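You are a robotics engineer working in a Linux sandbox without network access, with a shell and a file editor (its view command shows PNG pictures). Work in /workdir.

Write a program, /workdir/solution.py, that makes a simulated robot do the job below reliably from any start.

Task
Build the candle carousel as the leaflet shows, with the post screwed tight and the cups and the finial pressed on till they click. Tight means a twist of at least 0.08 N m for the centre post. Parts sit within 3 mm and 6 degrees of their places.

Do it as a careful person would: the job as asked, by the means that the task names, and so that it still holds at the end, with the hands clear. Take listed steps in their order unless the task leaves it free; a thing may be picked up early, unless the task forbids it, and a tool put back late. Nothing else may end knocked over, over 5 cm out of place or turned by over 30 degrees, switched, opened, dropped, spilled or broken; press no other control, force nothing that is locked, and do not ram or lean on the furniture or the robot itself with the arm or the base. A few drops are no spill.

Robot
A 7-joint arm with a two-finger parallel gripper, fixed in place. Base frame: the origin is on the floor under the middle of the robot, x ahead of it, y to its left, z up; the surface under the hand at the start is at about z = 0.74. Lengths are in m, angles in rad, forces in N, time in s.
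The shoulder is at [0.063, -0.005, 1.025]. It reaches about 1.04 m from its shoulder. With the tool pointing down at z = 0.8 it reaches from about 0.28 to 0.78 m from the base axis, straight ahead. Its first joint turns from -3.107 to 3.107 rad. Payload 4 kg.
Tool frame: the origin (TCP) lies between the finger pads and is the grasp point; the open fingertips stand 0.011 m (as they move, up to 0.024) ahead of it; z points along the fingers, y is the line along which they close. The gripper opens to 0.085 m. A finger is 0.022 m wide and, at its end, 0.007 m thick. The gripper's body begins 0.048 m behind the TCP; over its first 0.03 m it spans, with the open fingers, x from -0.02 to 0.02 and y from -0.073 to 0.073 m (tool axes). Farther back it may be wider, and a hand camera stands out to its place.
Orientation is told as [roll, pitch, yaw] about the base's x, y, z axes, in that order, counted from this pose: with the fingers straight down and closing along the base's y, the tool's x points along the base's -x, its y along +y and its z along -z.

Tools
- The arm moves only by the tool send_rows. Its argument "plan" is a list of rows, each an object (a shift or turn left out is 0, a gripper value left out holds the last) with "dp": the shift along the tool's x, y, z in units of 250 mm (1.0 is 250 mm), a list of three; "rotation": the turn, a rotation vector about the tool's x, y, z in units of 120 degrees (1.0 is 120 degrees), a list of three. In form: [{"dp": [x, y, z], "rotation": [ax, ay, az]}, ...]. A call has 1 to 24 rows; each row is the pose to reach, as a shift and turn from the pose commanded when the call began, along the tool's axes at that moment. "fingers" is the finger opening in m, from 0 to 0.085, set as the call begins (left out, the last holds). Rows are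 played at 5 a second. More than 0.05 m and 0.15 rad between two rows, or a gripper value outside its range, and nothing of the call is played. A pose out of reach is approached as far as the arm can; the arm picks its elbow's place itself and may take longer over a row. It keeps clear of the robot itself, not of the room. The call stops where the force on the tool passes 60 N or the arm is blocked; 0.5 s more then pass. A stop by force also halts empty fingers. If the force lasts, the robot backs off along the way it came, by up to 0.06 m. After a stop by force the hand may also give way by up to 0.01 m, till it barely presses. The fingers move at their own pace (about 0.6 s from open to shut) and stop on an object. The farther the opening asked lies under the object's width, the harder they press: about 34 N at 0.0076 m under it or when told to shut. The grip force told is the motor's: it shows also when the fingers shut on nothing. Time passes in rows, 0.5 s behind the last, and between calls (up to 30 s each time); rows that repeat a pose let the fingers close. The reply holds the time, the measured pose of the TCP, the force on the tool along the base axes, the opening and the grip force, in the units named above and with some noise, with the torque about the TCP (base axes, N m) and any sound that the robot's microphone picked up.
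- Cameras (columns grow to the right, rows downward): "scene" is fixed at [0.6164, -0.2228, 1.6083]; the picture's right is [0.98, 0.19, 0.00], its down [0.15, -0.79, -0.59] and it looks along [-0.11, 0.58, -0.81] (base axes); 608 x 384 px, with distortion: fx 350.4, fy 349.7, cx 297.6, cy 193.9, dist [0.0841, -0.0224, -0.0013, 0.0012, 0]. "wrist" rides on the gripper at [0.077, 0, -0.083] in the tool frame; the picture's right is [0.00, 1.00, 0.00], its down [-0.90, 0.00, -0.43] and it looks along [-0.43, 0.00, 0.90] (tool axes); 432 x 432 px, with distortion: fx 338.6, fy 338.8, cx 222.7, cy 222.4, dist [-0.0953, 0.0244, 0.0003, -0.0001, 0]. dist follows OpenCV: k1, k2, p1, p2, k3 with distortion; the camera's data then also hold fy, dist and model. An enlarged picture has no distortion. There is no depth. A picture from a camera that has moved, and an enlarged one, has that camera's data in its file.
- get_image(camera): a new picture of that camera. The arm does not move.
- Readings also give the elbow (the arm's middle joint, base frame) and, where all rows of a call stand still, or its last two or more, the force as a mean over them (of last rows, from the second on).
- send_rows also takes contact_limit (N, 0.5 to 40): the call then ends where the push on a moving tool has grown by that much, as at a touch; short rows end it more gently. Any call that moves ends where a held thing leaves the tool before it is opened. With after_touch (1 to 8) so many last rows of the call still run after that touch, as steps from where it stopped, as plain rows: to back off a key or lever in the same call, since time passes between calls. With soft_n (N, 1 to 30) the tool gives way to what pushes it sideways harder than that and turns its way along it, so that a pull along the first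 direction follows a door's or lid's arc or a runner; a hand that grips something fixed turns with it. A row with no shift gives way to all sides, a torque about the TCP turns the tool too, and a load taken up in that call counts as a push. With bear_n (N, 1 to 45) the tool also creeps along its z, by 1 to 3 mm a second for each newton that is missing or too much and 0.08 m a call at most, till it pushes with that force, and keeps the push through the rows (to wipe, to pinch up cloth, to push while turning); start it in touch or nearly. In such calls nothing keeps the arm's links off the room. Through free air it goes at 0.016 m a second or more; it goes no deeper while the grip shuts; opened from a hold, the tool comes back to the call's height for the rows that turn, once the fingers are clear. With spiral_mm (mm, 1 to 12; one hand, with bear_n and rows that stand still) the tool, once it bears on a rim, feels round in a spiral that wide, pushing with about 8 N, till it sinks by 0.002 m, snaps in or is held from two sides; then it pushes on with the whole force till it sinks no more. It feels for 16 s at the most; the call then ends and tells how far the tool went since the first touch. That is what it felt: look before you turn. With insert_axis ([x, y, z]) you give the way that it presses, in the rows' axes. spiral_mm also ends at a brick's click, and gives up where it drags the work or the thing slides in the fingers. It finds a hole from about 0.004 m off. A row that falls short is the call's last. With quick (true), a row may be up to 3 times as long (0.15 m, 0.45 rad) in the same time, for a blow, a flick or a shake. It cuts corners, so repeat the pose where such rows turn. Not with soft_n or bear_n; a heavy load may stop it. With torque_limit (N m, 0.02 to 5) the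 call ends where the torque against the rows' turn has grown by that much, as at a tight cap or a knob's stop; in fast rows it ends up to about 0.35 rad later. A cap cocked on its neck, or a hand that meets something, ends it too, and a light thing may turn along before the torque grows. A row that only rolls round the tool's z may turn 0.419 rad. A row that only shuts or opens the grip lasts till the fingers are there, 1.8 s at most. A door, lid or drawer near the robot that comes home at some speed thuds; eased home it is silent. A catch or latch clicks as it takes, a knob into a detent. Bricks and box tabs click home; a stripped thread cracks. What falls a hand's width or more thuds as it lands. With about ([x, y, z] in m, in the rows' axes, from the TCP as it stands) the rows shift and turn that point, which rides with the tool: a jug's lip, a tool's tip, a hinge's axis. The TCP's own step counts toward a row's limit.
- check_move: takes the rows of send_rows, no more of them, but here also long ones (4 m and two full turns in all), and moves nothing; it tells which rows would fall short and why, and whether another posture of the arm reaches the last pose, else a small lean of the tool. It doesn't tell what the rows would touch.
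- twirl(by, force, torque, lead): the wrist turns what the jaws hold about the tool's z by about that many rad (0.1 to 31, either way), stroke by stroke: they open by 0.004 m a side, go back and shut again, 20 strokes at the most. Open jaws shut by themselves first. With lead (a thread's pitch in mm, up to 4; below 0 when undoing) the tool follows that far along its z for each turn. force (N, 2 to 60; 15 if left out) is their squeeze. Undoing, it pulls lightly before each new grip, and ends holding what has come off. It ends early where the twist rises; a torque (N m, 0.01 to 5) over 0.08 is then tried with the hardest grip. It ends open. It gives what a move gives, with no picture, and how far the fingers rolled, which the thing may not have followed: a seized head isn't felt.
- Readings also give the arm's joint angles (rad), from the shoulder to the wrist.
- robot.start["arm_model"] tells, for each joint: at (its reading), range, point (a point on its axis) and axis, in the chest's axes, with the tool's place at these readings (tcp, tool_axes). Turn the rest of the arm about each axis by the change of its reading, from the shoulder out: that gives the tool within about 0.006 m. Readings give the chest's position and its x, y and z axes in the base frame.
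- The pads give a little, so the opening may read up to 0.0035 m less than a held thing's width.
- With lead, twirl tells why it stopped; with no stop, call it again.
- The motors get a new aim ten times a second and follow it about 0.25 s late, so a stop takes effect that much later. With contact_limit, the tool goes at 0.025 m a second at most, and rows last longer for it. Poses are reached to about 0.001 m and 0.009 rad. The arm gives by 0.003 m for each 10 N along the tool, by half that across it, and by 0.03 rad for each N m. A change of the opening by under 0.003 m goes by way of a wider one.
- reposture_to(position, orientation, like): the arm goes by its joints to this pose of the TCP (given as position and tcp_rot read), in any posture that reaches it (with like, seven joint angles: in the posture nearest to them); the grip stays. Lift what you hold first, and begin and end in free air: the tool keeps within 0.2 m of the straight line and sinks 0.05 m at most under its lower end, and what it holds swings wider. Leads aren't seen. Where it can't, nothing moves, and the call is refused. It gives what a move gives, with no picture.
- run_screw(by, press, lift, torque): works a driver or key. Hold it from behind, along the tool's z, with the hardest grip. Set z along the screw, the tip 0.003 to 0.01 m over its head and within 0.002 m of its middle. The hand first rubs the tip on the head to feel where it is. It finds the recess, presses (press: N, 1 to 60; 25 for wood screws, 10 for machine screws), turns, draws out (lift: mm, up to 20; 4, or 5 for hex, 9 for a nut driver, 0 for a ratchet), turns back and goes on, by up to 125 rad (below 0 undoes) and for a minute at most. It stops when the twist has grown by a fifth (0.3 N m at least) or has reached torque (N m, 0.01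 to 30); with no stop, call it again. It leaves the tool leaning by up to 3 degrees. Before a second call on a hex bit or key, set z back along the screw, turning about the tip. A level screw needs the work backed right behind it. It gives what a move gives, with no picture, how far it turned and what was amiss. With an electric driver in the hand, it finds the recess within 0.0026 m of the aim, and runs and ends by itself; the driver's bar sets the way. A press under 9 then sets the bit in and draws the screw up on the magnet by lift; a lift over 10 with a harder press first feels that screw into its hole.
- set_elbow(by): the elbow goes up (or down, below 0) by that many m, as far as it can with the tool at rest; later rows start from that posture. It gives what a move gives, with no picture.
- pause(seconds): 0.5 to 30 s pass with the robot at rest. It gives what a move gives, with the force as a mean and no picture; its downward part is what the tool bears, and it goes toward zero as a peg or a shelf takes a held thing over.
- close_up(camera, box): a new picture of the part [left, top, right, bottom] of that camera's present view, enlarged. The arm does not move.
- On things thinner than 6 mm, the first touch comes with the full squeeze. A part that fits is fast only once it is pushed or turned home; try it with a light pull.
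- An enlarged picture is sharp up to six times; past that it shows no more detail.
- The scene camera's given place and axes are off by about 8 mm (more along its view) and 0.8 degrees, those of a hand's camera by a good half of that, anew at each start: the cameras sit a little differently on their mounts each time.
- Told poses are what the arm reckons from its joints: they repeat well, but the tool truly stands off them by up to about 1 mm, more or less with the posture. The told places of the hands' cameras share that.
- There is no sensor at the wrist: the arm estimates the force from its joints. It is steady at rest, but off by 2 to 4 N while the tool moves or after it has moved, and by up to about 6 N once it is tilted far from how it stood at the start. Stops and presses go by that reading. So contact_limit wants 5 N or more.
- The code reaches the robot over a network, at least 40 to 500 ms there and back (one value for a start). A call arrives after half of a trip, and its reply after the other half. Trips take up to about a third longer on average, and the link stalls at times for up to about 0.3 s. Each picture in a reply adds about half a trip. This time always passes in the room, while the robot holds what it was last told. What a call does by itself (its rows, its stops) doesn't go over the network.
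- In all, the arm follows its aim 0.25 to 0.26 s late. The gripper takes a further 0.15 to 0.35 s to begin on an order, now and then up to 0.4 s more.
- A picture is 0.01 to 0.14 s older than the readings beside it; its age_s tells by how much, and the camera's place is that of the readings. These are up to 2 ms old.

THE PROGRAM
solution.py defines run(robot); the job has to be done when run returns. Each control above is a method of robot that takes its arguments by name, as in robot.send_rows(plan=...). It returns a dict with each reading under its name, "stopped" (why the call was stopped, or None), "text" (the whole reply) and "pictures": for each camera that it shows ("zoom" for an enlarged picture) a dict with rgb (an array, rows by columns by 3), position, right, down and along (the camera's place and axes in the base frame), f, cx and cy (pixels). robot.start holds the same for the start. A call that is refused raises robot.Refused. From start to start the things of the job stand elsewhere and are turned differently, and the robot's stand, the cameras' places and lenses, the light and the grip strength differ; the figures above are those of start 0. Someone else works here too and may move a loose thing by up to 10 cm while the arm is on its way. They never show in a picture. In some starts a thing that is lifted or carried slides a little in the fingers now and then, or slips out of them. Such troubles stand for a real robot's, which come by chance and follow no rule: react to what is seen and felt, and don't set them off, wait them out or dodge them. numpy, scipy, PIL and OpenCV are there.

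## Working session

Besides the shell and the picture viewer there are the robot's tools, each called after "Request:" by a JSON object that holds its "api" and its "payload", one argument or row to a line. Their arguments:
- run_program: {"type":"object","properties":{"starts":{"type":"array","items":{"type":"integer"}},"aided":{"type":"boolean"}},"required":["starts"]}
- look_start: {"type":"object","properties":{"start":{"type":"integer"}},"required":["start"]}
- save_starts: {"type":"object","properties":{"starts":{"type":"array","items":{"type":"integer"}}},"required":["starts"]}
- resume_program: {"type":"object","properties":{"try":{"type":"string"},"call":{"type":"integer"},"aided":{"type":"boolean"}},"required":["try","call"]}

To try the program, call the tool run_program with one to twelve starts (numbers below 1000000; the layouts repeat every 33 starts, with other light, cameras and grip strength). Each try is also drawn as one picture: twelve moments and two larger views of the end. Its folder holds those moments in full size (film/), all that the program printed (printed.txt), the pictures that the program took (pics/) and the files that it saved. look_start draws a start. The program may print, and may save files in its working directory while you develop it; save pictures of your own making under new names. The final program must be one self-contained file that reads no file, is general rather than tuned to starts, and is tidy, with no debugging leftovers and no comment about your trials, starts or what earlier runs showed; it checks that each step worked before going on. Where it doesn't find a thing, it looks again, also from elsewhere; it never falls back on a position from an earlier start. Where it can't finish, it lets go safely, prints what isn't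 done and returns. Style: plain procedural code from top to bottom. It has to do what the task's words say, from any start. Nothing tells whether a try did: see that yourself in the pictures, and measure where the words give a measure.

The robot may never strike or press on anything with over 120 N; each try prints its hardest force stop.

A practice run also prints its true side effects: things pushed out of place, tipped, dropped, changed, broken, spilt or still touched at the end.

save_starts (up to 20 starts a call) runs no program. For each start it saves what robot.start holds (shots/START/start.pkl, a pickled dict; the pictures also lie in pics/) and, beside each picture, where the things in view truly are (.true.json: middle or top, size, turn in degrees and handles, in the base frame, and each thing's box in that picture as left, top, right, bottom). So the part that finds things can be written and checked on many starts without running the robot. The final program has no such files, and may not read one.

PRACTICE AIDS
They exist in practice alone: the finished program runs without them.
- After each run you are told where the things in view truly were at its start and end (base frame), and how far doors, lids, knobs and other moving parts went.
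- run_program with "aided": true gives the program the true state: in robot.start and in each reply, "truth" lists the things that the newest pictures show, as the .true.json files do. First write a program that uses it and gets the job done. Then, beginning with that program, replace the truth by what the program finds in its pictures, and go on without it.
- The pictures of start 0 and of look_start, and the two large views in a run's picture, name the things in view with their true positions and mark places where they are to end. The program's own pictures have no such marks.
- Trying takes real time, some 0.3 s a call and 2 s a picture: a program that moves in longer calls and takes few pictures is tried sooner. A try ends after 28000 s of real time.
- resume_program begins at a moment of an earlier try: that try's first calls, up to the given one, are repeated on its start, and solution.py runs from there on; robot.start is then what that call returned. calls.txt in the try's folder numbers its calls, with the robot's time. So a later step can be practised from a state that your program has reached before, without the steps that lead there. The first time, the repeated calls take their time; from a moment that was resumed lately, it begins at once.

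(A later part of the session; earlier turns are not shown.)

```bash
cd /workdir; ls; ls dev dev/src; wc -l dev/src/*; cat dev/src/1_head.py dev/src/2_vision.py
```

```text
dev
pics
runs
shots
solution.py
start0
tmp
dev:
build.py
cal.py
cal2.py
cal3.py
cal4.py
cal5.py
cal6.py
col.py
devlog.py
e1.py
e2.py
e3.py
e4.py
e5.py
e6.py
e7.py
ed.py
handpic.py
l.sh
lib0.py
mont.py
off.py
p.sh
pk.py
resume.py
s.sh
show.py
slip.py
src
src_v15
src_v16
src_v17
src_v18
src_v19
src_v20
t1.py
t2.py
t3.py
tab.py
vis0.py

dev/src:
1_head.py
2_vision.py
3_motion.py
4_survey.py
5_build.py
6_main.py
  225 dev/src/1_head.py
  498 dev/src/2_vision.py
  275 dev/src/3_motion.py
  167 dev/src/4_survey.py
  660 dev/src/5_build.py
  109 dev/src/6_main.py
 1934 total
"""Build the candle carousel: post, three cups, three tealights, fan, finial, three drops.

The hand camera surveys the table and is calibrated on the carousel's foot. Each part is found by
its colour, measured by fitting its outline, measured again in the hand, put in its place under a
force limit, and looked at once more when the fingers are clear.
"""
import cv2
import numpy as np
from scipy.ndimage import gaussian_filter1d
from scipy.optimize import least_squares
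from scipy.spatial.transform import Rotation

TABLE = 0.74
UP = np.array([0.0, 0.0, 1.0])
THIRD = 2 * np.pi / 3

SHOULDER = np.array([0.06, 0.0, 1.025])
UPPER_ARM, FOREARM, HAND_LENGTH = 0.4208, 0.3143, 0.3095
REACH = 0.72
MAST_HEAD = np.array([-0.055, 0.154, 1.43])
WIDE_OPEN = 0.085
WRIST_DRUMS = np.array([[(0, -0.2), (0.038, -0.104)], [(0, -0.36), (0.047, -0.15)]])
FINGERS_DOWN = np.diag([-1.0, 1.0, -1.0])
LENS = np.array([0.077, 0.0, -0.083])
LENS_AXES = Rotation.from_euler('zy', (np.pi / 2, -0.445)).as_matrix()

# Turned shapes as (radius, height) in mm, from the bottom round to the top.
PROFILES = {
    'foot': [(86, 0), (86, 13), (84, 15), (0, 15)],
    'stud': [(3, 15), (3, 25.2), (2, 28), (0, 28)],
    'peg': [(3.95, 15), (3.95, 23), (3, 24), (0, 24)],
    'post': [(0, 0), (12.6, 0), (12.6, 26), (6, 32), (6, 114), (2, 118), (2, 138), (1.2, 140), (0, 140)],
    'cup': [(0, 0), (13, 0), (13, 13.5), (22.47, 13.5), (22.47, 24), (20.27, 24)],
    'tealight': [(0, 0), (18, 0), (19, 1), (19, 18), (0, 18)],
    'wax': [(18.37, 17.8), (0, 17.8)],
    'tin': [(0, 0), (18, 0)],
    'fan': [(8, 9), (8, 36), (3, 36), (3, 43), (2, 44), (0, 44)],
    'ring': [(4.4, 6), (8, 6), (8, 10), (4.4, 10), (4.4, 6)],
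    'finial': [(0, 0), (9, 0), (10, 10), (9.6, 16.8), (6.4, 26.2), (0.8, 36), (0, 36)],
    'drop': [(0, 0), (0.7, 0), (3, 9), (3.5, 16), (3.5, 44), (7.17, 48), (7.17, 59), (4, 63), (0, 63)],
    'head': [(3.5, 28), (3.5, 44), (7.17, 48), (7.17, 59), (4, 63), (0, 63)],
}
BLADE = np.array([(10, 2.7, 9), (62.1, 19.4, 15.9), (68.1, -0.2, 8), (62, -19.8, 0.2), (10, -2.8, 7)]) / 1000
PEG_CIRCLE, RING_CIRCLE = 0.056, 0.086

# count: pieces in the kit; stock: a part's height over the table as it is supplied;
# width: across the grip; gape: finger opening round it; tips: height of the fingertips on it;
# seat: its height when built in; travel: its way from first touch down to the seat;
# lying: its slant when it has fallen over; holds: where it may be taken then, as (height, width).
PARTS = {
    'foot': dict(count=1, colour='white', radius=0.086, height=0.028, stock=0.0),
    'fan': dict(count=1, colour='brass', radius=0.094, height=0.044, stock=0.0205, width=0.016, gape=0.034,
                tips=0.016, seat=0.1355, travel=0.0205, lying=0.3, holds=[(0.028, 0.016)]),
    'post': dict(count=1, colour='brass', radius=0.013, height=0.140, stock=0.012, width=0.012, gape=0.034,
                 tips=0.081, seat=0.016, travel=0.012, lying=1.64, holds=[(0.055, 0.012), (0.09, 0.012)]),
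    'cup': dict(count=3, colour='brass', radius=0.0225, height=0.024, stock=0.0, width=0.045, gape=0.060,
                tips=0.009, seat=0.016, travel=0.008, lying=1.4, holds=[(0.018, 0.045)]),
    'tealight': dict(count=3, colour='red', radius=0.019, height=0.018, stock=0.0, width=0.038, gape=0.053,
                     tips=0.009, seat=0.032, travel=0.008, lying=1.57, holds=[(0.012, 0.038)]),
    'drop': dict(count=3, colour='teal', radius=0.007, height=0.063, stock=0.006, width=0.0144, gape=0.030,
                 tips=0.0505, seat=0.098, travel=0.0475, lying=1.465, holds=[(0.054, 0.0144), (0.028, 0.007)]),
    'finial': dict(count=1, colour='orange', radius=0.010, height=0.036, stock=0.0, width=0.0196, gape=0.036,
                   tips=0.004, seat=0.1715, travel=0.008, lying=1.63, holds=[(0.0125, 0.0196)]),
}
ORDER = ('post', 'cup', 'tealight', 'fan', 'finial', 'drop')
TRIES_PER_STEP = 7

# All that is known at the moment: readings, the commanded pose, the camera's error, the things.
world = {}


# ---------------------------------------------------------------- geometry

def turn(vector):
    return Rotation.from_rotvec(vector).as_matrix()


def turn_vector(matrix):
    return Rotation.from_matrix(matrix).as_rotvec()


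def unit(vector):
    return vector / (np.linalg.norm(vector, axis=-1, keepdims=True) + 1e-15)


def wrap(angle, period=2 * np.pi):
    return (angle + period / 2) % period - period / 2


def level(angle):
    return np.array([np.cos(angle), np.sin(angle), 0.0])


def bearing(p):
    return np.arctan2(p[1] - SHOULDER[1], p[0] - SHOULDER[0])


def apart(p, q):
    return np.hypot(p[0] - q[0], p[1] - q[1])


def yaw_of(R):
    return np.arctan2(R[1, 0] - R[0, 1], R[0, 0] + R[1, 1])


def slant_of(R):
    return np.arccos(np.clip(R[2, 2], -1, 1))


def angle_between(a, b):
    """The angle between two lines, given by their directions."""
    return np.arccos(min(abs(a @ b), 1))


def shortest_turn(a, b):
    """The least rotation that takes direction a to direction b."""
    axis = np.cross(a, b)
    return turn(unit(axis) * np.arctan2(np.linalg.norm(axis), a @ b))


def hand_axes(heading, tilt):
    """Tool axes with the camera's side toward heading, and the fingers tilted toward that side."""
    return turn(UP * (heading + np.pi)) @ FINGERS_DOWN @ turn([0, tilt, 0])


def heading_of(R):
    return np.arctan2(R[1, 1], R[0, 1]) + np.pi / 2


def new_thing(kind, p, R=np.eye(3)):
    """A thing is 'sure' as long as there is no doubt about what it stands on and which way up."""
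    return dict(kind=kind, p=np.array(p, float), R=np.array(R), sure=True)


def point_on(thing, height):
    return thing['p'] + thing['R'][:, 2] * height


def middle_of(thing):
    return point_on(thing, PARTS[thing['kind']]['height'] / 2)


def nudged(thing, by=np.zeros(3), twist=np.zeros(3), pivot=0.0):
    """The thing, shifted, and turned about the point of its axis at the pivot's height."""
    R = turn(twist) @ thing['R']
    return dict(thing, p=point_on(thing, pivot) + by - R[:, 2] * pivot, R=R)


def size_of(kind):
    """Radius of a ball round the part's middle that holds it."""
    return np.hypot(PARTS[kind]['radius'], PARTS[kind]['height'] / 2)


def solids(shape):
    """The turned solids of a shape, as (profile, offset)."""
    names = [(shape, np.zeros(3))]
    if shape == 'foot':
        names += [('stud', np.zeros(3))] + [('peg', PEG_CIRCLE * level(k * THIRD)) for k in range(3)]
    if shape == 'fan':
        names += [('ring', RING_CIRCLE * level(k * THIRD)) for k in range(3)]
    return [(np.array(PROFILES[name]) / 1000, offset) for name, offset in names]


def plates(shape):
    return [BLADE @ turn(UP * (k + 0.5) * THIRD / 2).T for k in range(6)] if shape == 'fan' else []


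def circle(radius, height, count):
    angles = np.arange(count) * 2 * np.pi / count
    return np.c_[radius * np.cos(angles), radius * np.sin(angles), np.full(count, height)]


def line(a, b, step):
    count = max(1, int(np.linalg.norm(b - a) / step))
    return a + (b - a) * (np.arange(count)[:, None] + 0.5) / count


def skin(kind):
    """Points on a part's surface, in its own frame."""
    if kind not in world['skins']:
        points = [line(a, b, 0.01) for plate in plates(kind) for a, b in zip(plate, plate[1:])] + plates(kind)
        for profile, offset in solids(kind):
            for a, b in zip(profile, profile[1:]):
                for radius, height in np.linspace(a, b, 1 + int(np.linalg.norm(b - a) / 0.012), endpoint=False):
                    points.append(circle(radius, height, 4 + int(radius * 500)) + offset)
        world['skins'][kind] = np.vstack(points)
    return world['skins'][kind]


def surface(thing):
    return skin(thing['kind']) @ thing['R'].T + thing['p']


def floor_of(thing):
    return surface(thing)[:, 2].min()


def fallen(thing):
    return slant_of(thing['R']) > 0.6


def fingertip(opening):
    """How far the fingertips stand ahead of the TCP."""
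    return 0.011 + 0.93 * (np.sqrt(0.05715 ** 2 - (opening / 2 - 0.005) ** 2) - 0.043)


def hand_boxes(opening):
    """The half of the hand on the tool's +y side, as boxes (low corner, high corner)."""
    half, tip = opening / 2, fingertip(opening)
    return np.array([
        [(-0.011, half, tip - 0.038), (0.011, half + 0.0075, tip)],
        [(-0.008, half, tip - 0.038), (0.008, half + 0.014, tip - 0.006)],
        [(-0.014, half, tip - 0.056), (0.014, half + 0.033, tip - 0.038)],
        [(-0.019, half / 2, -0.085), (0.019, 0.063 + half / 4, tip - 0.056)],
        [(-0.014, -0.042, -0.105), (0.014, 0.042, -0.048)],
        [(-0.054, -0.017, -0.122), (-0.030, 0.017, -0.084)],
        [(0.066, -0.014, -0.118), (0.100, 0.014, -0.082)],
        [(0.030, -0.006, -0.128), (0.070, 0.006, -0.104)],
        [(0.030, -0.047, -0.166), (0.079, 0.047, -0.140)]])


def hand_corners(R, opening):
    """The corners of the hand's boxes about the TCP, indexed by box, side and corner."""
    return np.array([[[(x, side * y, z) for x in box[:, 0] for y in box[:, 1] for z in box[:, 2]]
                      for side in (1, -1)] for box in hand_boxes(opening)]) @ R.T
# ---------------------------------------------------------------- pictures

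def corrected(view):
    """Sets a hand camera view's true place from its told place and the calibration."""
    p, R = view['told']
    view['p'], view['R'] = p + R @ world['lens error'][:3], R @ turn(world['lens error'][3:])
    return view


def make_view(picture):
    u, _, vt = np.linalg.svd(np.column_stack([picture['right'], picture['down'], picture['along']]))
    p, R = np.array(picture['position']), u @ vt
    rgb = picture['rgb'].astype(np.float32)
    return dict(told=(p, R), p=p, R=R, f=picture['f'], centre=np.array([picture['cx'], picture['cy']]),
                rgb=rgb, colours=colours(rgb))


def colours(rgb):
    """A mask for each material, by the ratios of red and blue to green."""
    smooth = cv2.GaussianBlur(rgb, (0, 0), 0.7) + 4
    red, blue = np.log(smooth[..., 0] / smooth[..., 1]), np.log(smooth[..., 2] / smooth[..., 1])
    table = (blue - red > 0.16) & (blue > 0.05) & (red > -0.4)
    table_light = np.median(smooth[..., 1][table]) if table.sum() > 500 else 80
    grey = (np.abs(red - 0.03) < 0.11) & (blue > -0.22) & (blue < 0.08) & ~table
    return dict(table=table, grey=grey,
                white=grey & (smooth[..., 1] > 1.35 * table_light),
                brass=(blue < -0.36) & (red < -0.75 * blue),
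                orange=(blue < -0.3) & (red > 0.3) & (red > 0.1 - 0.26 * blue) & (red < 0.1 - blue),
                red=(red > 0.42) & (blue > -0.4 * red),
                teal=(red < -0.3) & (blue < -0.33 * red))


def project(view, points):
    local = (points - view['p']) @ view['R']
    return view['centre'] + view['f'] * local[..., :2] / np.maximum(local[..., 2:], 0.005)


def back_project(view, pixel, z):
    ray = view['R'] @ np.r_[(pixel - view['centre']) / view['f'], 1]
    return view['p'] + ray * (z - view['p'][2]) / min(ray[2], -0.05)


def pixel_size(view, point):
    return max((point - view['p']) @ view['R'][:, 2], 0.03) / view['f']


def paint(view, bodies):
    """Mask of convex bodies, each given by its corners."""
    mask = np.zeros(view['rgb'].shape[:2], np.uint8)
    for corners in bodies:
        pixels = np.clip(project(view, corners), -3000, 3000)
        cv2.fillConvexPoly(mask, cv2.convexHull(np.round(pixels * 16).astype(np.int32)), 1, shift=4)
    return mask


def grow(mask, pixels):
    size = 2 * int(pixels) + 1
    return cv2.dilate(mask.astype(np.uint8), cv2.getStructuringElement(cv2.MORPH_ELLIPSE, (size, size))) > 0


def tool_pose(view):
    """The tool's pose when a hand camera picture was taken."""
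    p, R = view['told']
    return p - R @ LENS_AXES.T @ LENS, R @ LENS_AXES.T


def hand_view(picture, opening):
    view = corrected(make_view(picture))
    p, R = tool_pose(view)
    fingers = p + hand_corners(R, opening)[:3].reshape(-1, 8, 3)
    view.update(tool=(p, R), opening=opening, fingers=grow(paint(view, fingers), view['f'] / 80))
    return view


def look(point=None, radius=0.0):
    """A hand camera picture of the ball round a point, or of the camera's whole view."""
    box = [0, 0, 432, 432]
    p, R = world['p'], world['R']
    if point is not None:
        lens = world['first pictures']['wrist']
        aim = corrected(dict(told=(p + R @ LENS, R @ LENS_AXES), f=lens['f'],
                             centre=np.array([lens['cx'], lens['cy']])))
        half = np.clip(radius / pixel_size(aim, point), 36, 216)
        u, v = np.clip(project(aim, point), half, 432 - half)
        box = [int(u - half), int(v - half), int(u + half), int(v + half)]
    picture = world['robot'].close_up(camera='wrist', box=box)['pictures']['zoom']
    view = hand_view(picture, world['reading']['width'])
    world['p'], world['R'] = view['tool']
    world['reading error'] += 0.2 * (world['reading']['position'] - world['p'] - world['reading error'])
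    return view


def lookup(mask, pixels, outside=False):
    u, v = np.round(np.clip(pixels, -1, 5000)).astype(int).T
    inside = (u >= 0) & (v >= 0) & (u < mask.shape[1]) & (v < mask.shape[0])
    return np.where(inside, mask[v * inside, u * inside], outside).T


# ---------------------------------------------------------------- fitting outlines

def visible_shape(thing):
    """What shows of a thing: a tealight's tin mirrors the table, and the block hides a drop's stem."""
    if thing['kind'] == 'tealight' and abs(thing['R'][2, 2]) > 0.7:
        return 'wax' if thing['R'][2, 2] > 0 else 'tin'
    if thing['kind'] == 'drop' and thing['p'][2] < TABLE + 0.015 and slant_of(thing['R']) < 0.3:
        return 'head'
    return thing['kind']


def turned_edges(profile, eye, step):
    """Points and tangents on the creases and the contour of a turned solid that face the eye."""
    sides = np.diff(profile, axis=0)
    normals = unit(sides[:, ::-1] * (1, -1))
    distance, toward = np.hypot(eye[0], eye[1]), np.arctan2(eye[1], eye[0])
    edges = []
    for i, (radius, height) in enumerate(profile):
        if radius > 0:
            points = circle(radius, height, int(np.clip(2 * np.pi * radius / step, 6, 140)))
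            outward = unit(points * (1, 1, 0))
            sight = np.c_[((eye - points) * outward).sum(1), eye[2] - points[:, 2]]
            faces = normals[max(i - 1, 0):i + 1]
            facing = (sight @ faces.T > 0).sum(1)
< truncated lines 412-499 >
...s, and 'spread', its covariance.
    """
    fit = dict(thing, match=0.0, spread=np.eye(6))
    anchor = point_on(thing, pivot)
    whiten = np.kron(np.eye(2), axes.T) / np.array(freedom)[:, None]
    for share in (1, 1, 0.7, 0.5, 0.3, 0.15, 0, 0):
        centre = point_on(fit, pivot)
        rows = [whiten]
        wanted = [-whiten @ np.r_[centre - anchor, turn_vector(fit['R'] @ thing['R'].T)]]
        on_edge = []
        for view in views:
            points, tangents = visible_edges(fit, view, others)
            if len(points) < 6:
                continue
            points, tangents = points @ fit['R'].T + fit['p'], tangents @ fit['R'].T
            pixels = project(view, points)
            normals = unit(project(view, points + 1e-5 * tangents) - pixels)[:, ::-1] * (-1, 1)
            span = np.clip(round(share * reach / pixel_size(view, middle_of(fit))), 2, 30)
            rgb = view['rgb']
            image = rgb[..., 0] - rgb[..., 1] if visible_shape(fit) == 'wax' else rgb
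            distance, weight = nearest_edges(image, pixels, normals, span)
            on_edge.append((weight > 0.35) & (np.abs(distance) < 1.3))
            weight = weight / np.sqrt(1 + (distance / (0.4 * span)) ** 2)
            shift = np.column_stack([((project(view, points + 1e-5 * d) - pixels) * normals).sum(1) / 1e-5
                                     for d in np.eye(3)])
            rows.append(np.c_[shift, np.cross(points - centre, shift)] * weight[:, None])
            wanted.append(distance * weight)
        if not on_edge:
            return dict(fit, match=0.0)
        rows, wanted = np.vstack(rows), np.concatenate(wanted)
        fit['spread'] = np.linalg.inv(rows.T @ rows)
        change = fit['spread'] @ rows.T @ wanted
        fit['R'] = turn(change[3:]) @ fit['R']
        fit['p'] = centre + change[:3] - fit['R'][:, 2] * pivot
        fit['match'] = np.concatenate(on_edge).mean()
    return fit


def best_fit(guesses, *args, **options):
    """Refines one guess after the other, till one fits beyond doubt, and gives the best."""
    fits = []
    for guess in guesses:
        fits.append(refine(guess, *args, **options))
        if fits[-1]['match'] > 0.85:
            break
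    return max(fits, key=lambda fit: fit['match'])


# ---------------------------------------------------------------- finding things

def silhouette(thing, view, shape=None):
    """Mask of a thing's coloured body, without the post's steel needle and a lying tealight's mirroring bottom."""
    shape = shape or visible_shape(thing)
    bodies = plates(shape)
    for profile, offset in solids(shape):
        profile = profile[profile[:, 1] < 0.12]
        bodies += [np.vstack([circle(*a, 20), circle(*b, 20)]) + offset for a, b in zip(profile, profile[1:])]
    mask = paint(view, [body @ thing['R'].T + thing['p'] for body in bodies])
    if shape == 'tealight' == visible_shape(thing) and (view['p'] - thing['p']) @ thing['R'][:, 2] < 0:
        mask[silhouette(thing, view, 'tin') > 0] = 0
    return mask


def best_overlap(thing, view, evidence, reach):
    """Slides a thing's silhouette over a colour mask: the best score and the shift in pixels."""
    if visible_shape(thing) == 'tin':
        evidence = evidence * ~view['colours']['red']
    size = pixel_size(view, middle_of(thing))
    rim = int(np.clip(0.006 / size, 2, 12))
    half = int(min(1.4 * size_of(thing['kind']) / size, 330)) + rim
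    corner = np.round(project(view, middle_of(thing))) - half
    patch = dict(view, centre=view['centre'] - corner, rgb=np.empty((2 * half + 1, 2 * half + 1, 0)))
    inside = silhouette(thing, patch) > 0
    border = grow(inside, rim) & ~inside
    kernel = inside / max(inside.sum(), 1) - 0.7 * border / max(border.sum(), 1)
    reach = int(reach) + 1
    move = np.c_[np.eye(2), reach - corner]
    window = cv2.warpAffine(evidence, move, (2 * (half + reach) + 1,) * 2, borderValue=0.4)
    _, score, _, at = cv2.minMaxLoc(cv2.matchTemplate(window, kernel.astype(np.float32), cv2.TM_CCORR))
    return score, np.array(at) - reach


def bare_tin(view):
    """Mask of the grey patches on the bare table that are small enough to be a fallen tealight's tin."""
    grey = view['colours']['grey'] & ~view['fingers']
    for foot in built('foot'):
        grey &= ~grow(silhouette(foot, view), 0.003 / pixel_size(view, foot['p']) + 1)
    grey = cv2.morphologyEx(grey.astype(np.uint8), cv2.MORPH_OPEN, np.ones((3, 3)))
    count, labels, stats, centres = cv2.connectedComponentsWithStats(grey)
    tin = np.zeros(grey.shape, bool)
    for k in range(1, count):
        size, patch = pixel_size(view, back_project(view, centres[k], TABLE)), labels == k
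        if 0.0001 < stats[k, 4] * size ** 2 < 0.0025:
            tin |= patch & (view['colours']['table'][grow(patch, 0.008 / size + 1) & ~patch].mean() > 0.35)
    return tin


def colour_evidence(kind, view, known, upright=True):
    """1 where the view has the kind's colour, 0 where not, 0.4 where something else is in the way."""
    evidence = view['colours'][PARTS[kind]['colour']].astype(np.float32)
    if kind == 'tealight' and not upright:
        evidence[bare_tin(view)] = 1
    blocked = view['fingers'] | (kind == 'foot') & (view['colours']['brass'] | view['colours']['red'])
    evidence[blocked] = np.maximum(evidence[blocked], 0.4)
    if world['leaflet'] is not None:
        evidence[paint(view, [leaflet_face(2, 2)]) > 0] = 0
    for other in known:
        if other['kind'] != 'foot':
            covered = grow(silhouette(other, view, other['kind']), 0.002 / pixel_size(view, other['p']) + 1)
            alike = {PARTS[kind]['colour'], PARTS[other['kind']]['colour']} <= {'brass', 'orange'}
            evidence[covered] = 0.4 if alike or other['kind'] == kind else np.maximum(evidence[covered], 0.4)
    return evidence


def slide_onto(thing, view, evidence, reach):
    """The thing, moved level to where its silhouette covers the evidence best."""
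    for pixels in (reach, 5):
        score, shift = best_overlap(thing, view, evidence, pixels)
        middle = middle_of(thing)
        moved = back_project(view, project(view, middle) + shift, middle[2]) - middle
        thing = dict(thing, p=thing['p'] + moved, score=score)
        if score < 0.35:
            break
    return thing


def attitudes(kind, slants):
    """Axes of a part at the given slants, turned every way that makes a difference."""
    spins = np.arange(12) * THIRD / 12 if kind == 'fan' else [0]
    return [turn(slant * level(way)) @ turn(UP * spin) for slant in slants for spin in spins
            for way in np.linspace(0, 2 * np.pi, 1 + int((30 - len(spins)) * np.sin(slant)), endpoint=False)]


def standing_poses(kind):
    """The ways a part stands as it is supplied, as (height over the table, axes)."""
    return [(PARTS[kind]['stock'], R) for R in attitudes(kind, [0])]


def fallen_poses(kind):
    lying = PARTS[kind]['lying']
    slants = {'fan': [0, lying], 'post': [0, lying], 'cup': [0.96, np.pi], 'tealight': [lying, np.pi]}.get(kind, [lying])
    return [(-floor_of(new_thing(kind, np.zeros(3), R)), R) for R in attitudes(kind, slants)]


def peg_yaw(foot, view):
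    """The foot's turn, from where the circle of its pegs is not white."""
    pixels = project(view, foot['p'] + circle(PEG_CIRCLE, 0.02, 360))
    dark = 1.0 * lookup(~view['colours']['white'] & ~view['fingers'], pixels)
    marks = dark + lookup(view['colours']['brass'], pixels)
    return np.radians(gaussian_filter1d(marks.reshape(3, 120).sum(0), 3, mode='wrap').argmax())


def find(kind, view, known, poses, upright=True):
    """All the things of a kind that a view shows besides the known ones, the best first."""
    evidence, sway = colour_evidence(kind, view, known, upright), 0.005 if upright else 0.05
    _, _, stats, centres = cv2.connectedComponentsWithStats(grow(evidence > 0.5, 2).astype(np.uint8))
    found = []
    for (_, _, wide, tall, area), centre in zip(stats[1:], centres[1:]):
        spot = back_project(view, centre, TABLE + 0.02)
        size = pixel_size(view, spot)
        if apart(spot, SHOULDER) > 1.05 or area * size ** 2 < 0.6 * PARTS[kind]['radius'] ** 2:
            continue
        guesses = []
        for floor in (0, 0.016, 0.04) if over_foot(new_thing(kind, spot)) else (0,):
            slid = []
            for height, R in poses:
                to_middle = R[:, 2] * PARTS[kind]['height'] / 2
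                p = back_project(view, centre, TABLE + floor + height + to_middle[2]) - to_middle
                slid.append(slide_onto(new_thing(kind, p, R), view, evidence, min(max(wide, tall) / 2 + 4, 100)))
            guesses += sorted((g for g in slid if g['score'] > 0.42), key=lambda g: -g['score'])[:3]
        if kind == 'foot':
            guesses = [dict(g, R=turn(UP * peg_yaw(g, view))) for g in guesses]
        fits = [refine(g, [view], [0.01, 0.01, sway / 10, sway, sway, 0.2], reach=max(0.003, size_of(kind) / 15),
                       others=known) for g in guesses]
        for fit in fits:
            fit['score'] = best_overlap(fit, view, evidence, 0)[0]
        fits = [fit for fit in fits if fit['score'] > 0.45 and fit['match'] > 0.45]
        found += sorted(fits, key=merit_of)[-1:]
    return sorted(found, key=merit_of, reverse=True)


def merit_of(fit):
    return fit['score'] + fit['match']


def leaflet_face(across, up):
    """A grid of points on the leaflet's sloping face."""
    foot, facing = world['leaflet']
    return np.array([foot + a * level(facing + np.pi / 2) + s * (0.134 * level(facing) + 0.265 * UP)
                     for a in np.linspace(-0.225, 0.225, across) for s in np.linspace(0, 1, up)])


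def table_grid():
    x, y = np.meshgrid(np.arange(-0.4, 1.2, 0.01), np.arange(-1.1, 1.1, 0.01))
    return np.dstack([x, y, np.full_like(x, TABLE)])


def table_map(views, colour):
    """For each table cell: how many views show it, and how many show it in that colour."""
    grid = table_grid()
    seen = [lookup(~view['fingers'], project(view, grid)) for view in views]
    hits = [lookup(view['colours'][colour] & ~view['fingers'], project(view, grid)) for view in views]
    return np.sum(seen, 0), np.sum(hits, 0)


def find_leaflet(views):
    """The middle of the leaflet's lower edge and the way it slopes: white, with table on three sides."""
    seen, white = table_map(views, 'white')
    white = (white / np.maximum(seen, 1)).astype(np.float32)
    table = (table_map(views, 'table')[1] > 0).astype(np.float32)
    offsets = np.dstack(np.meshgrid(*[np.arange(-30, 31) * 0.01] * 2))
    grid = table_grid()
    best, leaflet = 2.3, None
    for facing in np.radians(np.arange(-120, 120, 2)):
        back, aside = offsets @ level(facing)[:2], np.abs(offsets @ level(facing + np.pi / 2)[:2])
        zones = [(white, (back > 0) & (back < 0.04) & (aside < 0.21)),
                 (table, (back < 0) & (back > -0.03) & (aside < 0.21)),
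                 (table, (back > 0) & (back < 0.04) & (aside > 0.22) & (aside < 0.27))]
        score = sum(cv2.filter2D(mask, -1, zone.astype(np.float32) / zone.sum()) for mask, zone in zones)
        if score.max() > best:
            best, leaflet = score.max(), (grid.reshape(-1, 3)[score.argmax()], facing)
    return leaflet


def over_foot(thing):
    reach = PARTS['foot']['radius'] + min(PARTS[thing['kind']]['radius'], 0.018)
    return any(apart(thing['p'], foot['p']) < reach for foot in built('foot'))


def find_more(views, least):
    """Adds the missing parts that the views show to the loose ones: as supplied, or else if they fit well enough."""
    for kind in missing():
        known = all_but(None)
        taken = [other['p'] for other in known if other['kind'] == kind] + world['empty spots']
        fits = []
        for upright in (True, False) if world['built'] else (True,):
            poses = standing_poses(kind) if upright else fallen_poses(kind)
            fits += [dict(fit, sure=upright and not over_foot(fit))
                     for view in views for fit in find(kind, view, known, poses, upright)
                     if all(apart(fit['p'], spot) > 0.02 for spot in taken)]
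            if fits and max(map(merit_of, fits)) > 1.4:
                break
        world['loose'] += sorted((fit for fit in fits if fit['sure'] or merit_of(fit) > least), key=merit_of)[-1:]


def crossing(views, pixels, near):
    """Where the lines of sight through one pixel of each view meet."""
    rays = [unit(back_project(view, pixel, TABLE) - view['p']) for view, pixel in zip(views, pixels)]
    across = [np.eye(3) - np.outer(ray, ray) for ray in rays] + [0.002 * np.eye(3)]
    return np.linalg.solve(sum(across), sum(a @ p for a, p in zip(across, [view['p'] for view in views] + [near])))


def patch_near(evidence, pixel, span):
    """The middle of the colour patch that is both large and near a pixel; None if there is none."""
    count, _, stats, centres = cv2.connectedComponentsWithStats(grow(evidence > 0.5, 3).astype(np.uint8))
    weights = stats[1:, 4] / span ** 2 * np.exp(-(np.linalg.norm(centres[1:] - pixel, axis=1) / (2 * span)) ** 2)
    return centres[1 + weights.argmax()] if count > 1 and weights.max() > 0.04 else None


def locate(thing, views):
    """A part's whole pose, whichever way it lies, from several views of the place where it is thought to be."""
    kind, known, middle = thing['kind'], all_but(thing), middle_of(thing)
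    sights = []
    for view in views:
        evidence = colour_evidence(kind, view, known, False)
        pixel = patch_near(evidence, project(view, middle), size_of(kind) / pixel_size(view, middle))
        sights += [] if pixel is None else [(view, evidence, pixel)]
    if not sights:
        return dict(thing, match=0.0, score=0.0)
    views, evidences, pixels = zip(*sights)
    middle = crossing(views, pixels, middle)

    def overlaid(guess, reach):
        scores, shifts = zip(*(best_overlap(guess, view, evidence, reach / pixel_size(view, middle))
                               for view, evidence in zip(views, evidences)))
        at = middle_of(guess)
        moved = crossing(views, [project(view, at) + by for view, by in zip(views, shifts)], at) - at
        return dict(nudged(guess, moved * (reach > 0)), score=np.mean(scores))

    guesses = [overlaid(new_thing(kind, (middle[0], middle[1], TABLE + PARTS[kind]['stock'])), 0.005)]
    for slant in np.arange(0, 0.8, 0.25) if kind == 'fan' else np.linspace(0, np.pi, 13):
        turned = [overlaid(new_thing(kind, middle - R[:, 2] * PARTS[kind]['height'] / 2, R), size_of(kind) / 2)
                  for R in attitudes(kind, [slant])]
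        guesses += sorted(turned, key=lambda guess: -guess['score'])[:3]
    fits = [refine(guess, views, [0.01, 0.01, 0.01, 0.2, 0.2, 0.2], reach=max(0.003, size_of(kind) / 10), others=known)
            for guess in guesses if guess['score'] > max(other['score'] for other in guesses) - 0.3]
    return max((overlaid(fit, 0) for fit in fits), key=merit_of)
```

```bash
cd /workdir; cat dev/src/3_motion.py dev/src/4_survey.py
```

```text
# ---------------------------------------------------------------- moving

class Mishap(Exception):
    """A step went wrong and has to be tried anew."""


class BadGrip(Mishap):
    """The held part has to be put back and taken anew."""


def note(reading):
    """Takes in a reply. The commanded pose is not told, so it is tracked from the measured one."""
    p = reading['position'] - world['reading error']
    R = Rotation.from_euler('xyz', reading['tcp_rot']).as_matrix() @ FINGERS_DOWN
    aim, axes = world.get('aim', (p, R))
    shift, twist = p - aim, turn_vector(R @ axes.T)
    shift *= np.where(np.abs(shift) > 0.0012, 1, 0.25)
    twist *= 1 if np.linalg.norm(twist) > 0.014 else 0.25
    world.update(reading=reading, p=p, R=R, aim=(aim + shift, turn(twist) @ axes))
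    if any(sound in str(reading.get('heard')) for sound in ('snap', 'click')):
        world['fast'] = True
    dev_reading(reading)  #D
    return reading


def play(poses, **options):
    """Sends poses as rows, with more between them where need be; notices when a held part is gone."""
    poses = [row for a, b in zip([world['aim']] + poses, poses) for row in straight(a, b, 0.049)]
    for first in range(0, len(poses), 24):
        rows = poses[first:first + 24]
        start, axes = world['aim']
        plan = [{'dp': ((p - start) @ axes / 0.25).tolist(), 'rotation': (turn_vector(axes.T @ R) / THIRD).tolist()}
                for p, R in rows]
        reading = world['robot'].send_rows(plan=plan, **options)
        world['aim'] = rows[-1]
        note(reading)
        if world['held'] and (reading['width'] < world['held']['width'] - 0.005 or 'left the tool' in reading['text']):
            lose_part()
        if reading['stopped'] or not reached(*rows[-1], 0.004, 0.02):
            break
    return reading


def reached(p, R, distance, angle):
    return np.linalg.norm(world['p'] - p) < distance and np.linalg.norm(turn_vector(R.T @ world['R'])) < angle


def lose_part():
    kind = world['held']['kind']
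    world['held'] = None
    raise Mishap(f'the {kind} slipped out of the fingers')


def straight(start, end, step):
    """The poses after the first on the straight way from one pose to another."""
    way, twist = end[0] - start[0], turn_vector(end[1] @ start[1].T)
    count = int(max(np.linalg.norm(way) / step, np.linalg.norm(twist) / 0.14)) + 1
    return [(start[0] + way * s, turn(twist * s) @ start[1]) for s in np.arange(1, count + 1) / count]


def move(p, R, step=0.03, **options):
    return play(straight(world['aim'], (p, R), step) + [(p, R)], **options)


def shift(by, step=0.02, **options):
    p, R = world['aim']
    return move(p + by, R, max(step, np.linalg.norm(by) / 22), **options)


def lift(height, step=0.015, **options):
    p, R = world['aim']
    rows = thinned([leaned(at, R, at) for at in np.linspace(p, p + height * UP, 60)], step)
    return play(rows + rows[-1:], **options)


def set_fingers(opening):
    return play([world['aim']], fingers=opening)['width']


def centre_over(target, point=np.zeros(3)):
    """Brings a point that rides with the tool over a target, as well as the arm's steps allow."""
    for _ in range(3):
        error = (target - world['p'] - world['R'] @ point) * (1, 1, 0)
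        if np.abs(error).max() < 0.00062:
            break
        shift(0.75 * error)
    dev_log('  centred', (target - world['p'] - world['R'] @ point)[:2] * 1e3)  #D


def lined_up(p, R):
    """Whether a pose lies about straight over or under the tool, and is turned like it."""
    return reached(np.r_[p[:2], world['p'][2]], R, 0.02, 0.1)


def wrist_of(p, R):
    return p - HAND_LENGTH * R[:, 2]


def forearm_to(wrist):
    """The forearm's direction with the elbow up."""
    span = np.linalg.norm(wrist - SHOULDER)
    bend = np.arccos(np.clip((span ** 2 + FOREARM ** 2 - UPPER_ARM ** 2) / (2 * span * FOREARM), -1, 1))
    return turn(bend * level(bearing(wrist) + np.pi / 2)) @ unit(wrist - SHOULDER)


def near_mast(wrist):
    """Whether the forearm comes too near the housing on top of the robot's mast."""
    offsets = wrist - np.linspace(0, FOREARM, 12)[:, None] * forearm_to(wrist) - MAST_HEAD
    return np.linalg.norm(np.minimum(offsets, (np.inf, np.inf, 0)), axis=1).min() < 0.153


def wrist_angles(p, R):
    """The forearm's twist, the wrist's bend and the hand's roll for a tool pose with the elbow up."""
    wrist = wrist_of(p, R)
    forearm = forearm_to(wrist)
    hinge = unit(np.cross(forearm, R[:, 2]))
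    twist, bend = np.arccos(np.clip([hinge @ level(bearing(wrist) + np.pi / 2), forearm @ R[:, 2]], -1, 1))
    return twist, bend, np.arctan2(hinge @ R[:, 0], -hinge @ R[:, 1])


def wrist_roll(p, R, spare=0.0):
    """The last joint's angle for a tool pose; infinite if the arm cannot take the pose."""
    twist, bend, roll = wrist_angles(p, R)
    span = np.linalg.norm(wrist_of(p, R) - SHOULDER)
    possible = 0.27 + spare < span < REACH - spare and 0.25 + 3 * spare < bend < 1.9 - 3 * spare and twist < 2.2
    return roll if possible and not near_mast(wrist_of(p, R)) else np.inf


def raise_elbow():
    """Brings the elbow back up if it has wandered out to one side."""
    aside = level(bearing(wrist_of(world['p'], world['R'])) + np.pi / 2)
    if abs((world['reading']['elbow'] - SHOULDER) @ aside) > 0.1:
        dev_log('ELBOW', (world['reading']['elbow'] - SHOULDER) @ aside, np.array(world['reading']['joint angles']), world['p'] * 1e3)  #D
        note(world['robot'].set_elbow(by=0.3))
        dev_log('ELBOW now', (world['reading']['elbow'] - SHOULDER) @ aside, np.array(world['reading']['joint angles']), world['p'] * 1e3)  #D


def right_wrist():
    """Takes the arm back to its usual posture if the wrist has flipped over."""
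    angle = min(float(bearing(world['p'])), 1.1)
    for radius, height in ((0.42, 0.1), (0.5, 0.2), (0.35, 0.25), (0.55, 0.05)):
        if world['reading']['joint angles'][5] > 0:
            return
        try:
            note(world['robot'].reposture_to(position=(SHOULDER + radius * level(angle) + height * UP).tolist(),
                                             orientation=[0, 0, wrap(angle + np.pi)],
                                             like=[angle, 0.3, 0, 1.4, 0, 1.4, 0]))
        except world['robot'].Refused as refusal:
            print(f'Trying another posture: {refusal}')
        dev_log('PRINT reposture', np.array(world['reading']['joint angles']))  #D


def leaned(p, R, pivot):
    """The pose, leaned about a pivot till it is within the arm's span and the wrist's bend, and clear of the mast."""
    outward = level(bearing(p))
    for _ in range(110):
        wrist = wrist_of(p, R)
        span = np.linalg.norm(wrist - SHOULDER)
        if span > REACH or forearm_to(wrist) @ R[:, 2] < np.cos(1.95):
            toward = -outward
        elif span < 0.265 or (wrist - SHOULDER) @ outward < 0.18:
            toward = outward
        elif near_mast(wrist):
            toward = level(0)
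        else:
            break
        step = turn(0.01 * np.cross(UP, toward))
        p, R = pivot + step @ (p - pivot), step @ R
    return p, R


def carried(held, p, R):
    """A part, given in the tool's frame, as it stands in the room."""
    return dict(held, p=p + R @ held['p'], R=R @ held['R'])


def in_hand(thing, p, R):
    return dict(thing, p=(thing['p'] - p) @ R, R=R.T @ thing['R'])


def all_but(thing):
    return [other for other in world['built'] + world['loose'] if other is not thing]


def obstacles(without=None):
    """Points on everything that is known to stand on the table."""
    points = [surface(thing) for thing in all_but(without)] + [np.zeros((0, 3))]
    return np.vstack(points + ([leaflet_face(40, 26)] if world['leaflet'] else []))


def clutter(height):
    """Points over the table cells that show something unknown."""
    return table_grid()[world['cover'] == 2] + height * UP


def box_distance(points, boxes):
    outside = np.maximum(np.maximum(boxes[:, None, 0] - points, points - boxes[:, None, 1]), 0)
    return np.sqrt((outside ** 2).sum(2).min(initial=1.0))


def clearance(p, R, opening, points, held=None):
    """The least distance of some points from the hand and the part in it."""
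    local = (points - p) @ R
    local[:, 1] = np.abs(local[:, 1])
    local = local[(np.abs(local - (0.02, 0, -0.16)) < (0.12, 0.11, 0.22)).all(1)]
    radial = np.c_[np.hypot(local[:, 0], local[:, 1]), local[:, 2]]
    room = min(box_distance(local, hand_boxes(opening)), box_distance(radial, WRIST_DRUMS))
    if held:
        part, size = carried(held, p, R), PARTS[held['kind']]
        local = (points - part['p']) @ part['R']
        radial = np.c_[np.hypot(local[:, 0], local[:, 1]), local[:, 2]]
        room = min(room, box_distance(radial, np.array([[(0, 0), (size['radius'], size['height'])]])))
    return room


def thinned(poses, step=0.044):
    """As few of the poses, after the first, as the limits of a row allow."""
    rows = [poses[0]]
    for pose, (p, R) in zip(poses[1:], poses[2:]):
        if np.linalg.norm(p - rows[-1][0]) > step or np.trace(R @ rows[-1][1].T) < 1 + 2 * np.cos(0.135):
            rows.append(pose)
    return rows[1:] + poses[-1:]


def arc(p, R):
    """Poses from here round the robot to a goal, turning the way that keeps the last joint in range.

    Where the wrist would flip over, the fingers are turned straight down for the middle of the way.
    """
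    start, axes = world['aim']
    rolls = world['reading']['joint angles'][6], np.nan_to_num(wrist_roll(p, R), posinf=0)
    first, last = [bearing(at) + roll + wrap(heading_of(pose) - bearing(at) - roll)
                   for at, pose, roll in zip((start, p), (axes, R), rolls)]
    rest = turn_vector(axes.T @ turn(UP * (first - last)) @ R)
    ends = np.array([(apart(at, SHOULDER), bearing(at), at[2]) for at in (start, p)])
    shares = np.linspace(0, 1, 300)
    way = [(SHOULDER * (1, 1, 0) + radius * level(angle) + z * UP, turn(UP * (last - first) * s) @ axes @ turn(rest * s))
           for s, (radius, angle, z) in zip(shares, np.linspace(*ends, len(shares)))]
    if max(wrist_angles(*pose)[0] for pose in way[::3]) < 2.3:
        return way
    dev_log('  righted way')  #D
    return [(at, turn(min(1, 5 * s, 5 - 5 * s) * turn_vector(shortest_turn(pose[:, 2], -UP))) @ pose)
            for s, (at, pose) in zip(shares, way)]


def travel(p, R, **options):
    """Goes to a pose by the lowest way that keeps clear of everything."""
    way = arc(p, R)
    points = np.vstack([obstacles(), clutter(0.035 if world['held'] else 0.11)])
    opening = max(world['reading']['width'], options.get('fingers', 0))
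    for floor in min(way[0][0][2], p[2]) + np.arange(0, 0.4, 0.02):
        over = [(at + max(floor - at[2], 0) * UP, axes) for at, axes in way]
        rows = thinned([leaned(at, axes, at) for at, axes in over])
        if all(clearance(*pose, opening, points, world['held']) > 0.022 for pose in over[:1] + rows):
            break
    up, down = [thinned([leaned(at, a[1], at) for at in np.linspace(a[0], b[0], 60)], 0.035)
                if a[0][2] != b[0][2] else [] for a, b in ((way[0], over[0]), (over[-1], way[-1]))]
    if any(clearance(*pose, options.get('fingers', opening), obstacles()) == 0 for pose in down):
        raise Mishap('there is no room for the hand')
    reading = play(up + rows + down + [leaned(p, R, p)], **options)
    if reading['stopped'] or not reached(*leaned(p, R, p), 0.02, 0.2):
        raise Mishap('the arm did not get where it was sent')
    raise_elbow()


def viewpoint(point, heading, tilt, distance):
    """A tool pose from which the hand camera sees a point clear of the fingers."""
    R = hand_axes(heading, tilt)
    p = point - R @ (LENS + distance * unit(LENS_AXES @ (0, -0.15, 1)))
    points = np.vstack([obstacles(), clutter(0.11)])
    while clearance(*leaned(p, R, point), WIDE_OPEN, points) < 0.025:
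        p = p + 0.02 * unit(p + R @ LENS - point)
    return leaned(p, R, point)


# ---------------------------------------------------------------- surveying

def built(kind):
    return [thing for thing in world['built'] if thing['kind'] == kind]


def held_part(*pose):
    """The part in the hand, if any, as it stands in the room."""
    return [carried(world['held'], *(pose or (world['p'], world['R'])))] if world['held'] else []


def cover_of(grid, views):
    """For each table point: 0 if it is hidden, 1 if it is bare, 2 if something unknown covers it."""
    seen, bare = False, False
    for view in views:
        blocked = view['fingers'].copy()
        for thing in all_but(None):
            margin = (0.002 if fallen(thing) else 0.006) / pixel_size(view, thing['p'])
            blocked |= grow(silhouette(thing, view, thing['kind']), min(margin, 30) + 1)
        if world['leaflet']:
            blocked |= paint(view, [leaflet_face(2, 2)]) > 0
        seen |= lookup(~blocked, project(view, grid))
        bare |= lookup(view['colours']['table'] & ~blocked, project(view, grid))
    return seen * np.where(bare, 1, 2)


def note_cover(views):
    cover = cover_of(table_grid(), views)
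    world['cover'][cover > 0] = cover[cover > 0]


def table_bearings():
    """The range of bearings in which the scene camera shows table within reach."""
    grid = table_grid().reshape(-1, 3)
    view = make_view(world['first pictures']['scene'])
    grid = grid[lookup(view['colours']['table'], project(view, grid)) & (np.abs(apart(grid.T, SHOULDER) - 0.6) < 0.2)]
    return np.minimum(np.percentile(bearing(grid.T), (14, 86)), 1.28) if len(grid) > 500 else (-0.7, 1.28)


def missing():
    kinds = [thing['kind'] for thing in all_but(None) + held_part()]
    return [kind for kind, part in PARTS.items() for _ in range(part['count'] - kinds.count(kind))]


def go_and_look(pose, *ball):
    travel(*pose, **({} if world['held'] else {'fingers': WIDE_OPEN}))
    return look(*ball)


def views_round(point, radius, distance):
    """Pictures of a place from three sides, each taken only when it is asked for."""
    side = np.sign(world['reading']['joint angles'][6] + 1e-6)
    for roll in (1.9, 0, -1.9):
        yield go_and_look(viewpoint(point, bearing(point) + side * roll, -0.1, distance), point, radius)


def survey():
    """Looks over the table for the loose parts, from more places as long as one is missing."""
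    low, high = table_bearings()
    views = []
    for radius, height, tilt, wider, count in ((0.5, 0.41, 0.55, 0, 3), (0.4, 0.36, 0.3, 0.3, 4),
                                               (0.58, 0.36, 0.65, 0.15, 5)):
        fresh = [view for foot in built('foot') if wider for view in views_round(foot['p'], 0.2, height)]
        angles = np.linspace(low - wider, high + wider, count)
        for angle in angles[::1 if bearing(world['p']) < angles.mean() else -1]:
            p = SHOULDER * (1, 1, 0) + radius * level(angle) + (TABLE + height) * UP
            fresh.append(go_and_look((p, hand_axes(angle, tilt))))
        views += fresh
        world['leaflet'] = find_leaflet(views) or world['leaflet']
        find_more(views, 0 if wider else 1.4)
        note_cover(views)
        dev_survey(fresh, low, high)  #D
        if not missing():
            break


def examine(thing):
    """Measures from three sides how a part lies, and what stands close round it."""
    size = size_of(thing['kind'])
    views = list(views_round(middle_of(thing), size + 0.04, 0.18 + size))
    fit = locate(thing, views)
    dev_show('examined', views, [fit] * 3, thing)  #D
    if fit['match'] < 0.45 or fit['score'] < 0.4:
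        world['empty spots'].append(thing['p'])
        raise Mishap(f'the {thing["kind"]} is not where it was')
    thing.update(fit)
    x, y = np.mgrid[-0.08:0.08:0.003, -0.08:0.08:0.003] + middle_of(thing)[:2, None, None]
    grid = np.dstack([x, y, np.full_like(x, TABLE)])
    covered = cv2.morphologyEx((cover_of(grid, views) == 2).astype(np.uint8), cv2.MORPH_OPEN, np.ones((3, 3)))
    thing['beside'] = grid[covered > 0]
    note_cover(views)


def refit_level(guesses, view, others):
    """The best fit of a thing that can only have moved level."""
    return best_fit(guesses, [view], [0.003, 0.003, 0.0001, 0.001, 0.001, 0.02], others=others + held_part())


def find_carousel():
    """Looks whether the foot stands where it was; if not, finds it and moves what is built on it along."""
    foot = built('foot')[0]
    old, yaw = foot['p'], yaw_of(foot['R'])
    for view in views_round(old, 0.2, 0.36):
        fit = refit_level([foot], view, all_but(foot))
        dev_show('carousel', [view], [fit], foot)  #D
        if fit['match'] > 0.6 and apart(fit['p'], old) < 0.003 and built('cup'):
            return
        for fit in find('foot', view, held_part(), standing_poses('foot')):
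            new, spoke = np.r_[fit['p'][:2], old[2]], fit['R'][:, 0]
            if built('cup'):
                cups = [new_thing('cup', at) for at in new + circle(PEG_CIRCLE, PARTS['cup']['seat'], 72)]
                spoke = refit_level(cups, view, [])['p'] - new
            twist = turn(UP * wrap(np.arctan2(spoke[1], spoke[0]) - yaw, THIRD))
            for thing in world['built']:
                thing.update(p=new + twist @ (thing['p'] - old), R=twist @ thing['R'])
            dev_show('refound', [view], [foot])  #D
            return
    raise Mishap('the foot is not to be seen')


def solve_lens(views, fits):
    """Sets the camera's error so that all views agree on the foot; gives the foot and the worst misfit."""
    sights = [in_hand(fit, view['p'], view['R']) for fit, view in zip(fits, views)]
    arm_error = np.diag([0.00025] * 3 + [0.002] * 3) ** 2
    weights = [np.linalg.inv(np.linalg.cholesky(fit['spread'] + arm_error)) for fit in fits]

    def misfits(x):
        world['lens error'] = x[:6]
        rows = [x[:6] / ([0.005] * 3 + [0.01] * 3), [(x[8] - TABLE) / 0.0005]]
        for view, sight, weight in zip(map(corrected, views), sights, weights):
            seen = carried(sight, view['p'], view['R'])
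            twist = np.cross(UP, seen['R'][:, 2]) + UP * wrap(yaw_of(seen['R']) - x[9], THIRD)
            rows.append(weight @ np.r_[seen['p'] - x[6:9], twist])
        return np.concatenate(rows)

    x = least_squares(misfits, np.r_[world['lens error'], fits[-1]['p'], yaw_of(fits[-1]['R'])], x_scale=0.001).x
    return new_thing('foot', x[6:9], turn(UP * x[9])), np.abs(misfits(x)).max()


def calibrate():
    """Looks at the foot from all sides to learn how the hand camera sits on its mount."""
    if 'foot' in missing():
        raise Mishap('the foot is not to be seen')
    foot = next(thing for thing in world['loose'] if thing['kind'] == 'foot')
    side = np.sign(world['reading']['joint angles'][6] + 1e-6)
    views, fits = [], []
    for roll, tilt, distance in ((0, 0.6, 0.3), (1.1, -0.1, 0.22), (2.3, 0.1, 0.32), (-0.3, -0.15, 0.2),
                                 (-1.2, 0.1, 0.32), (-2.3, 0, 0.21)):
        pose = viewpoint(foot['p'], bearing(foot['p']) + side * roll, tilt, distance)
        view = go_and_look(pose, middle_of(foot), 0.105)
        guess = slide_onto(foot, view, colour_evidence('foot', view, []), 70)
        if guess['score'] < 0.3 or apart(guess['p'], foot['p']) > 0.03:
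            raise Mishap('the foot is not where it was')
        views.append(view)
        fits.append(dict(guess, R=turn(UP * peg_yaw(guess, view))))
    for reach in (0.008, 0.003, 0.003):
        fits = [refine(fit, [view], [0.01, 0.01, 0.01, 0.01, 0.01, 0.1], reach=reach, others=all_but(foot))
                for fit, view in zip(fits, views)]
        fit, misfit = solve_lens(views, fits)
        fits = [fit] * len(views)
        dev_log('lens', world['lens error'] * 1e3, 'misfit', misfit, dev_thing(fit))  #D
    if misfit > 8:
        world['lens error'] = np.zeros(6)
        raise Mishap('the views of the foot disagree')
    world.update(loose=all_but(foot), built=[dict(fit, slot=0)])
```

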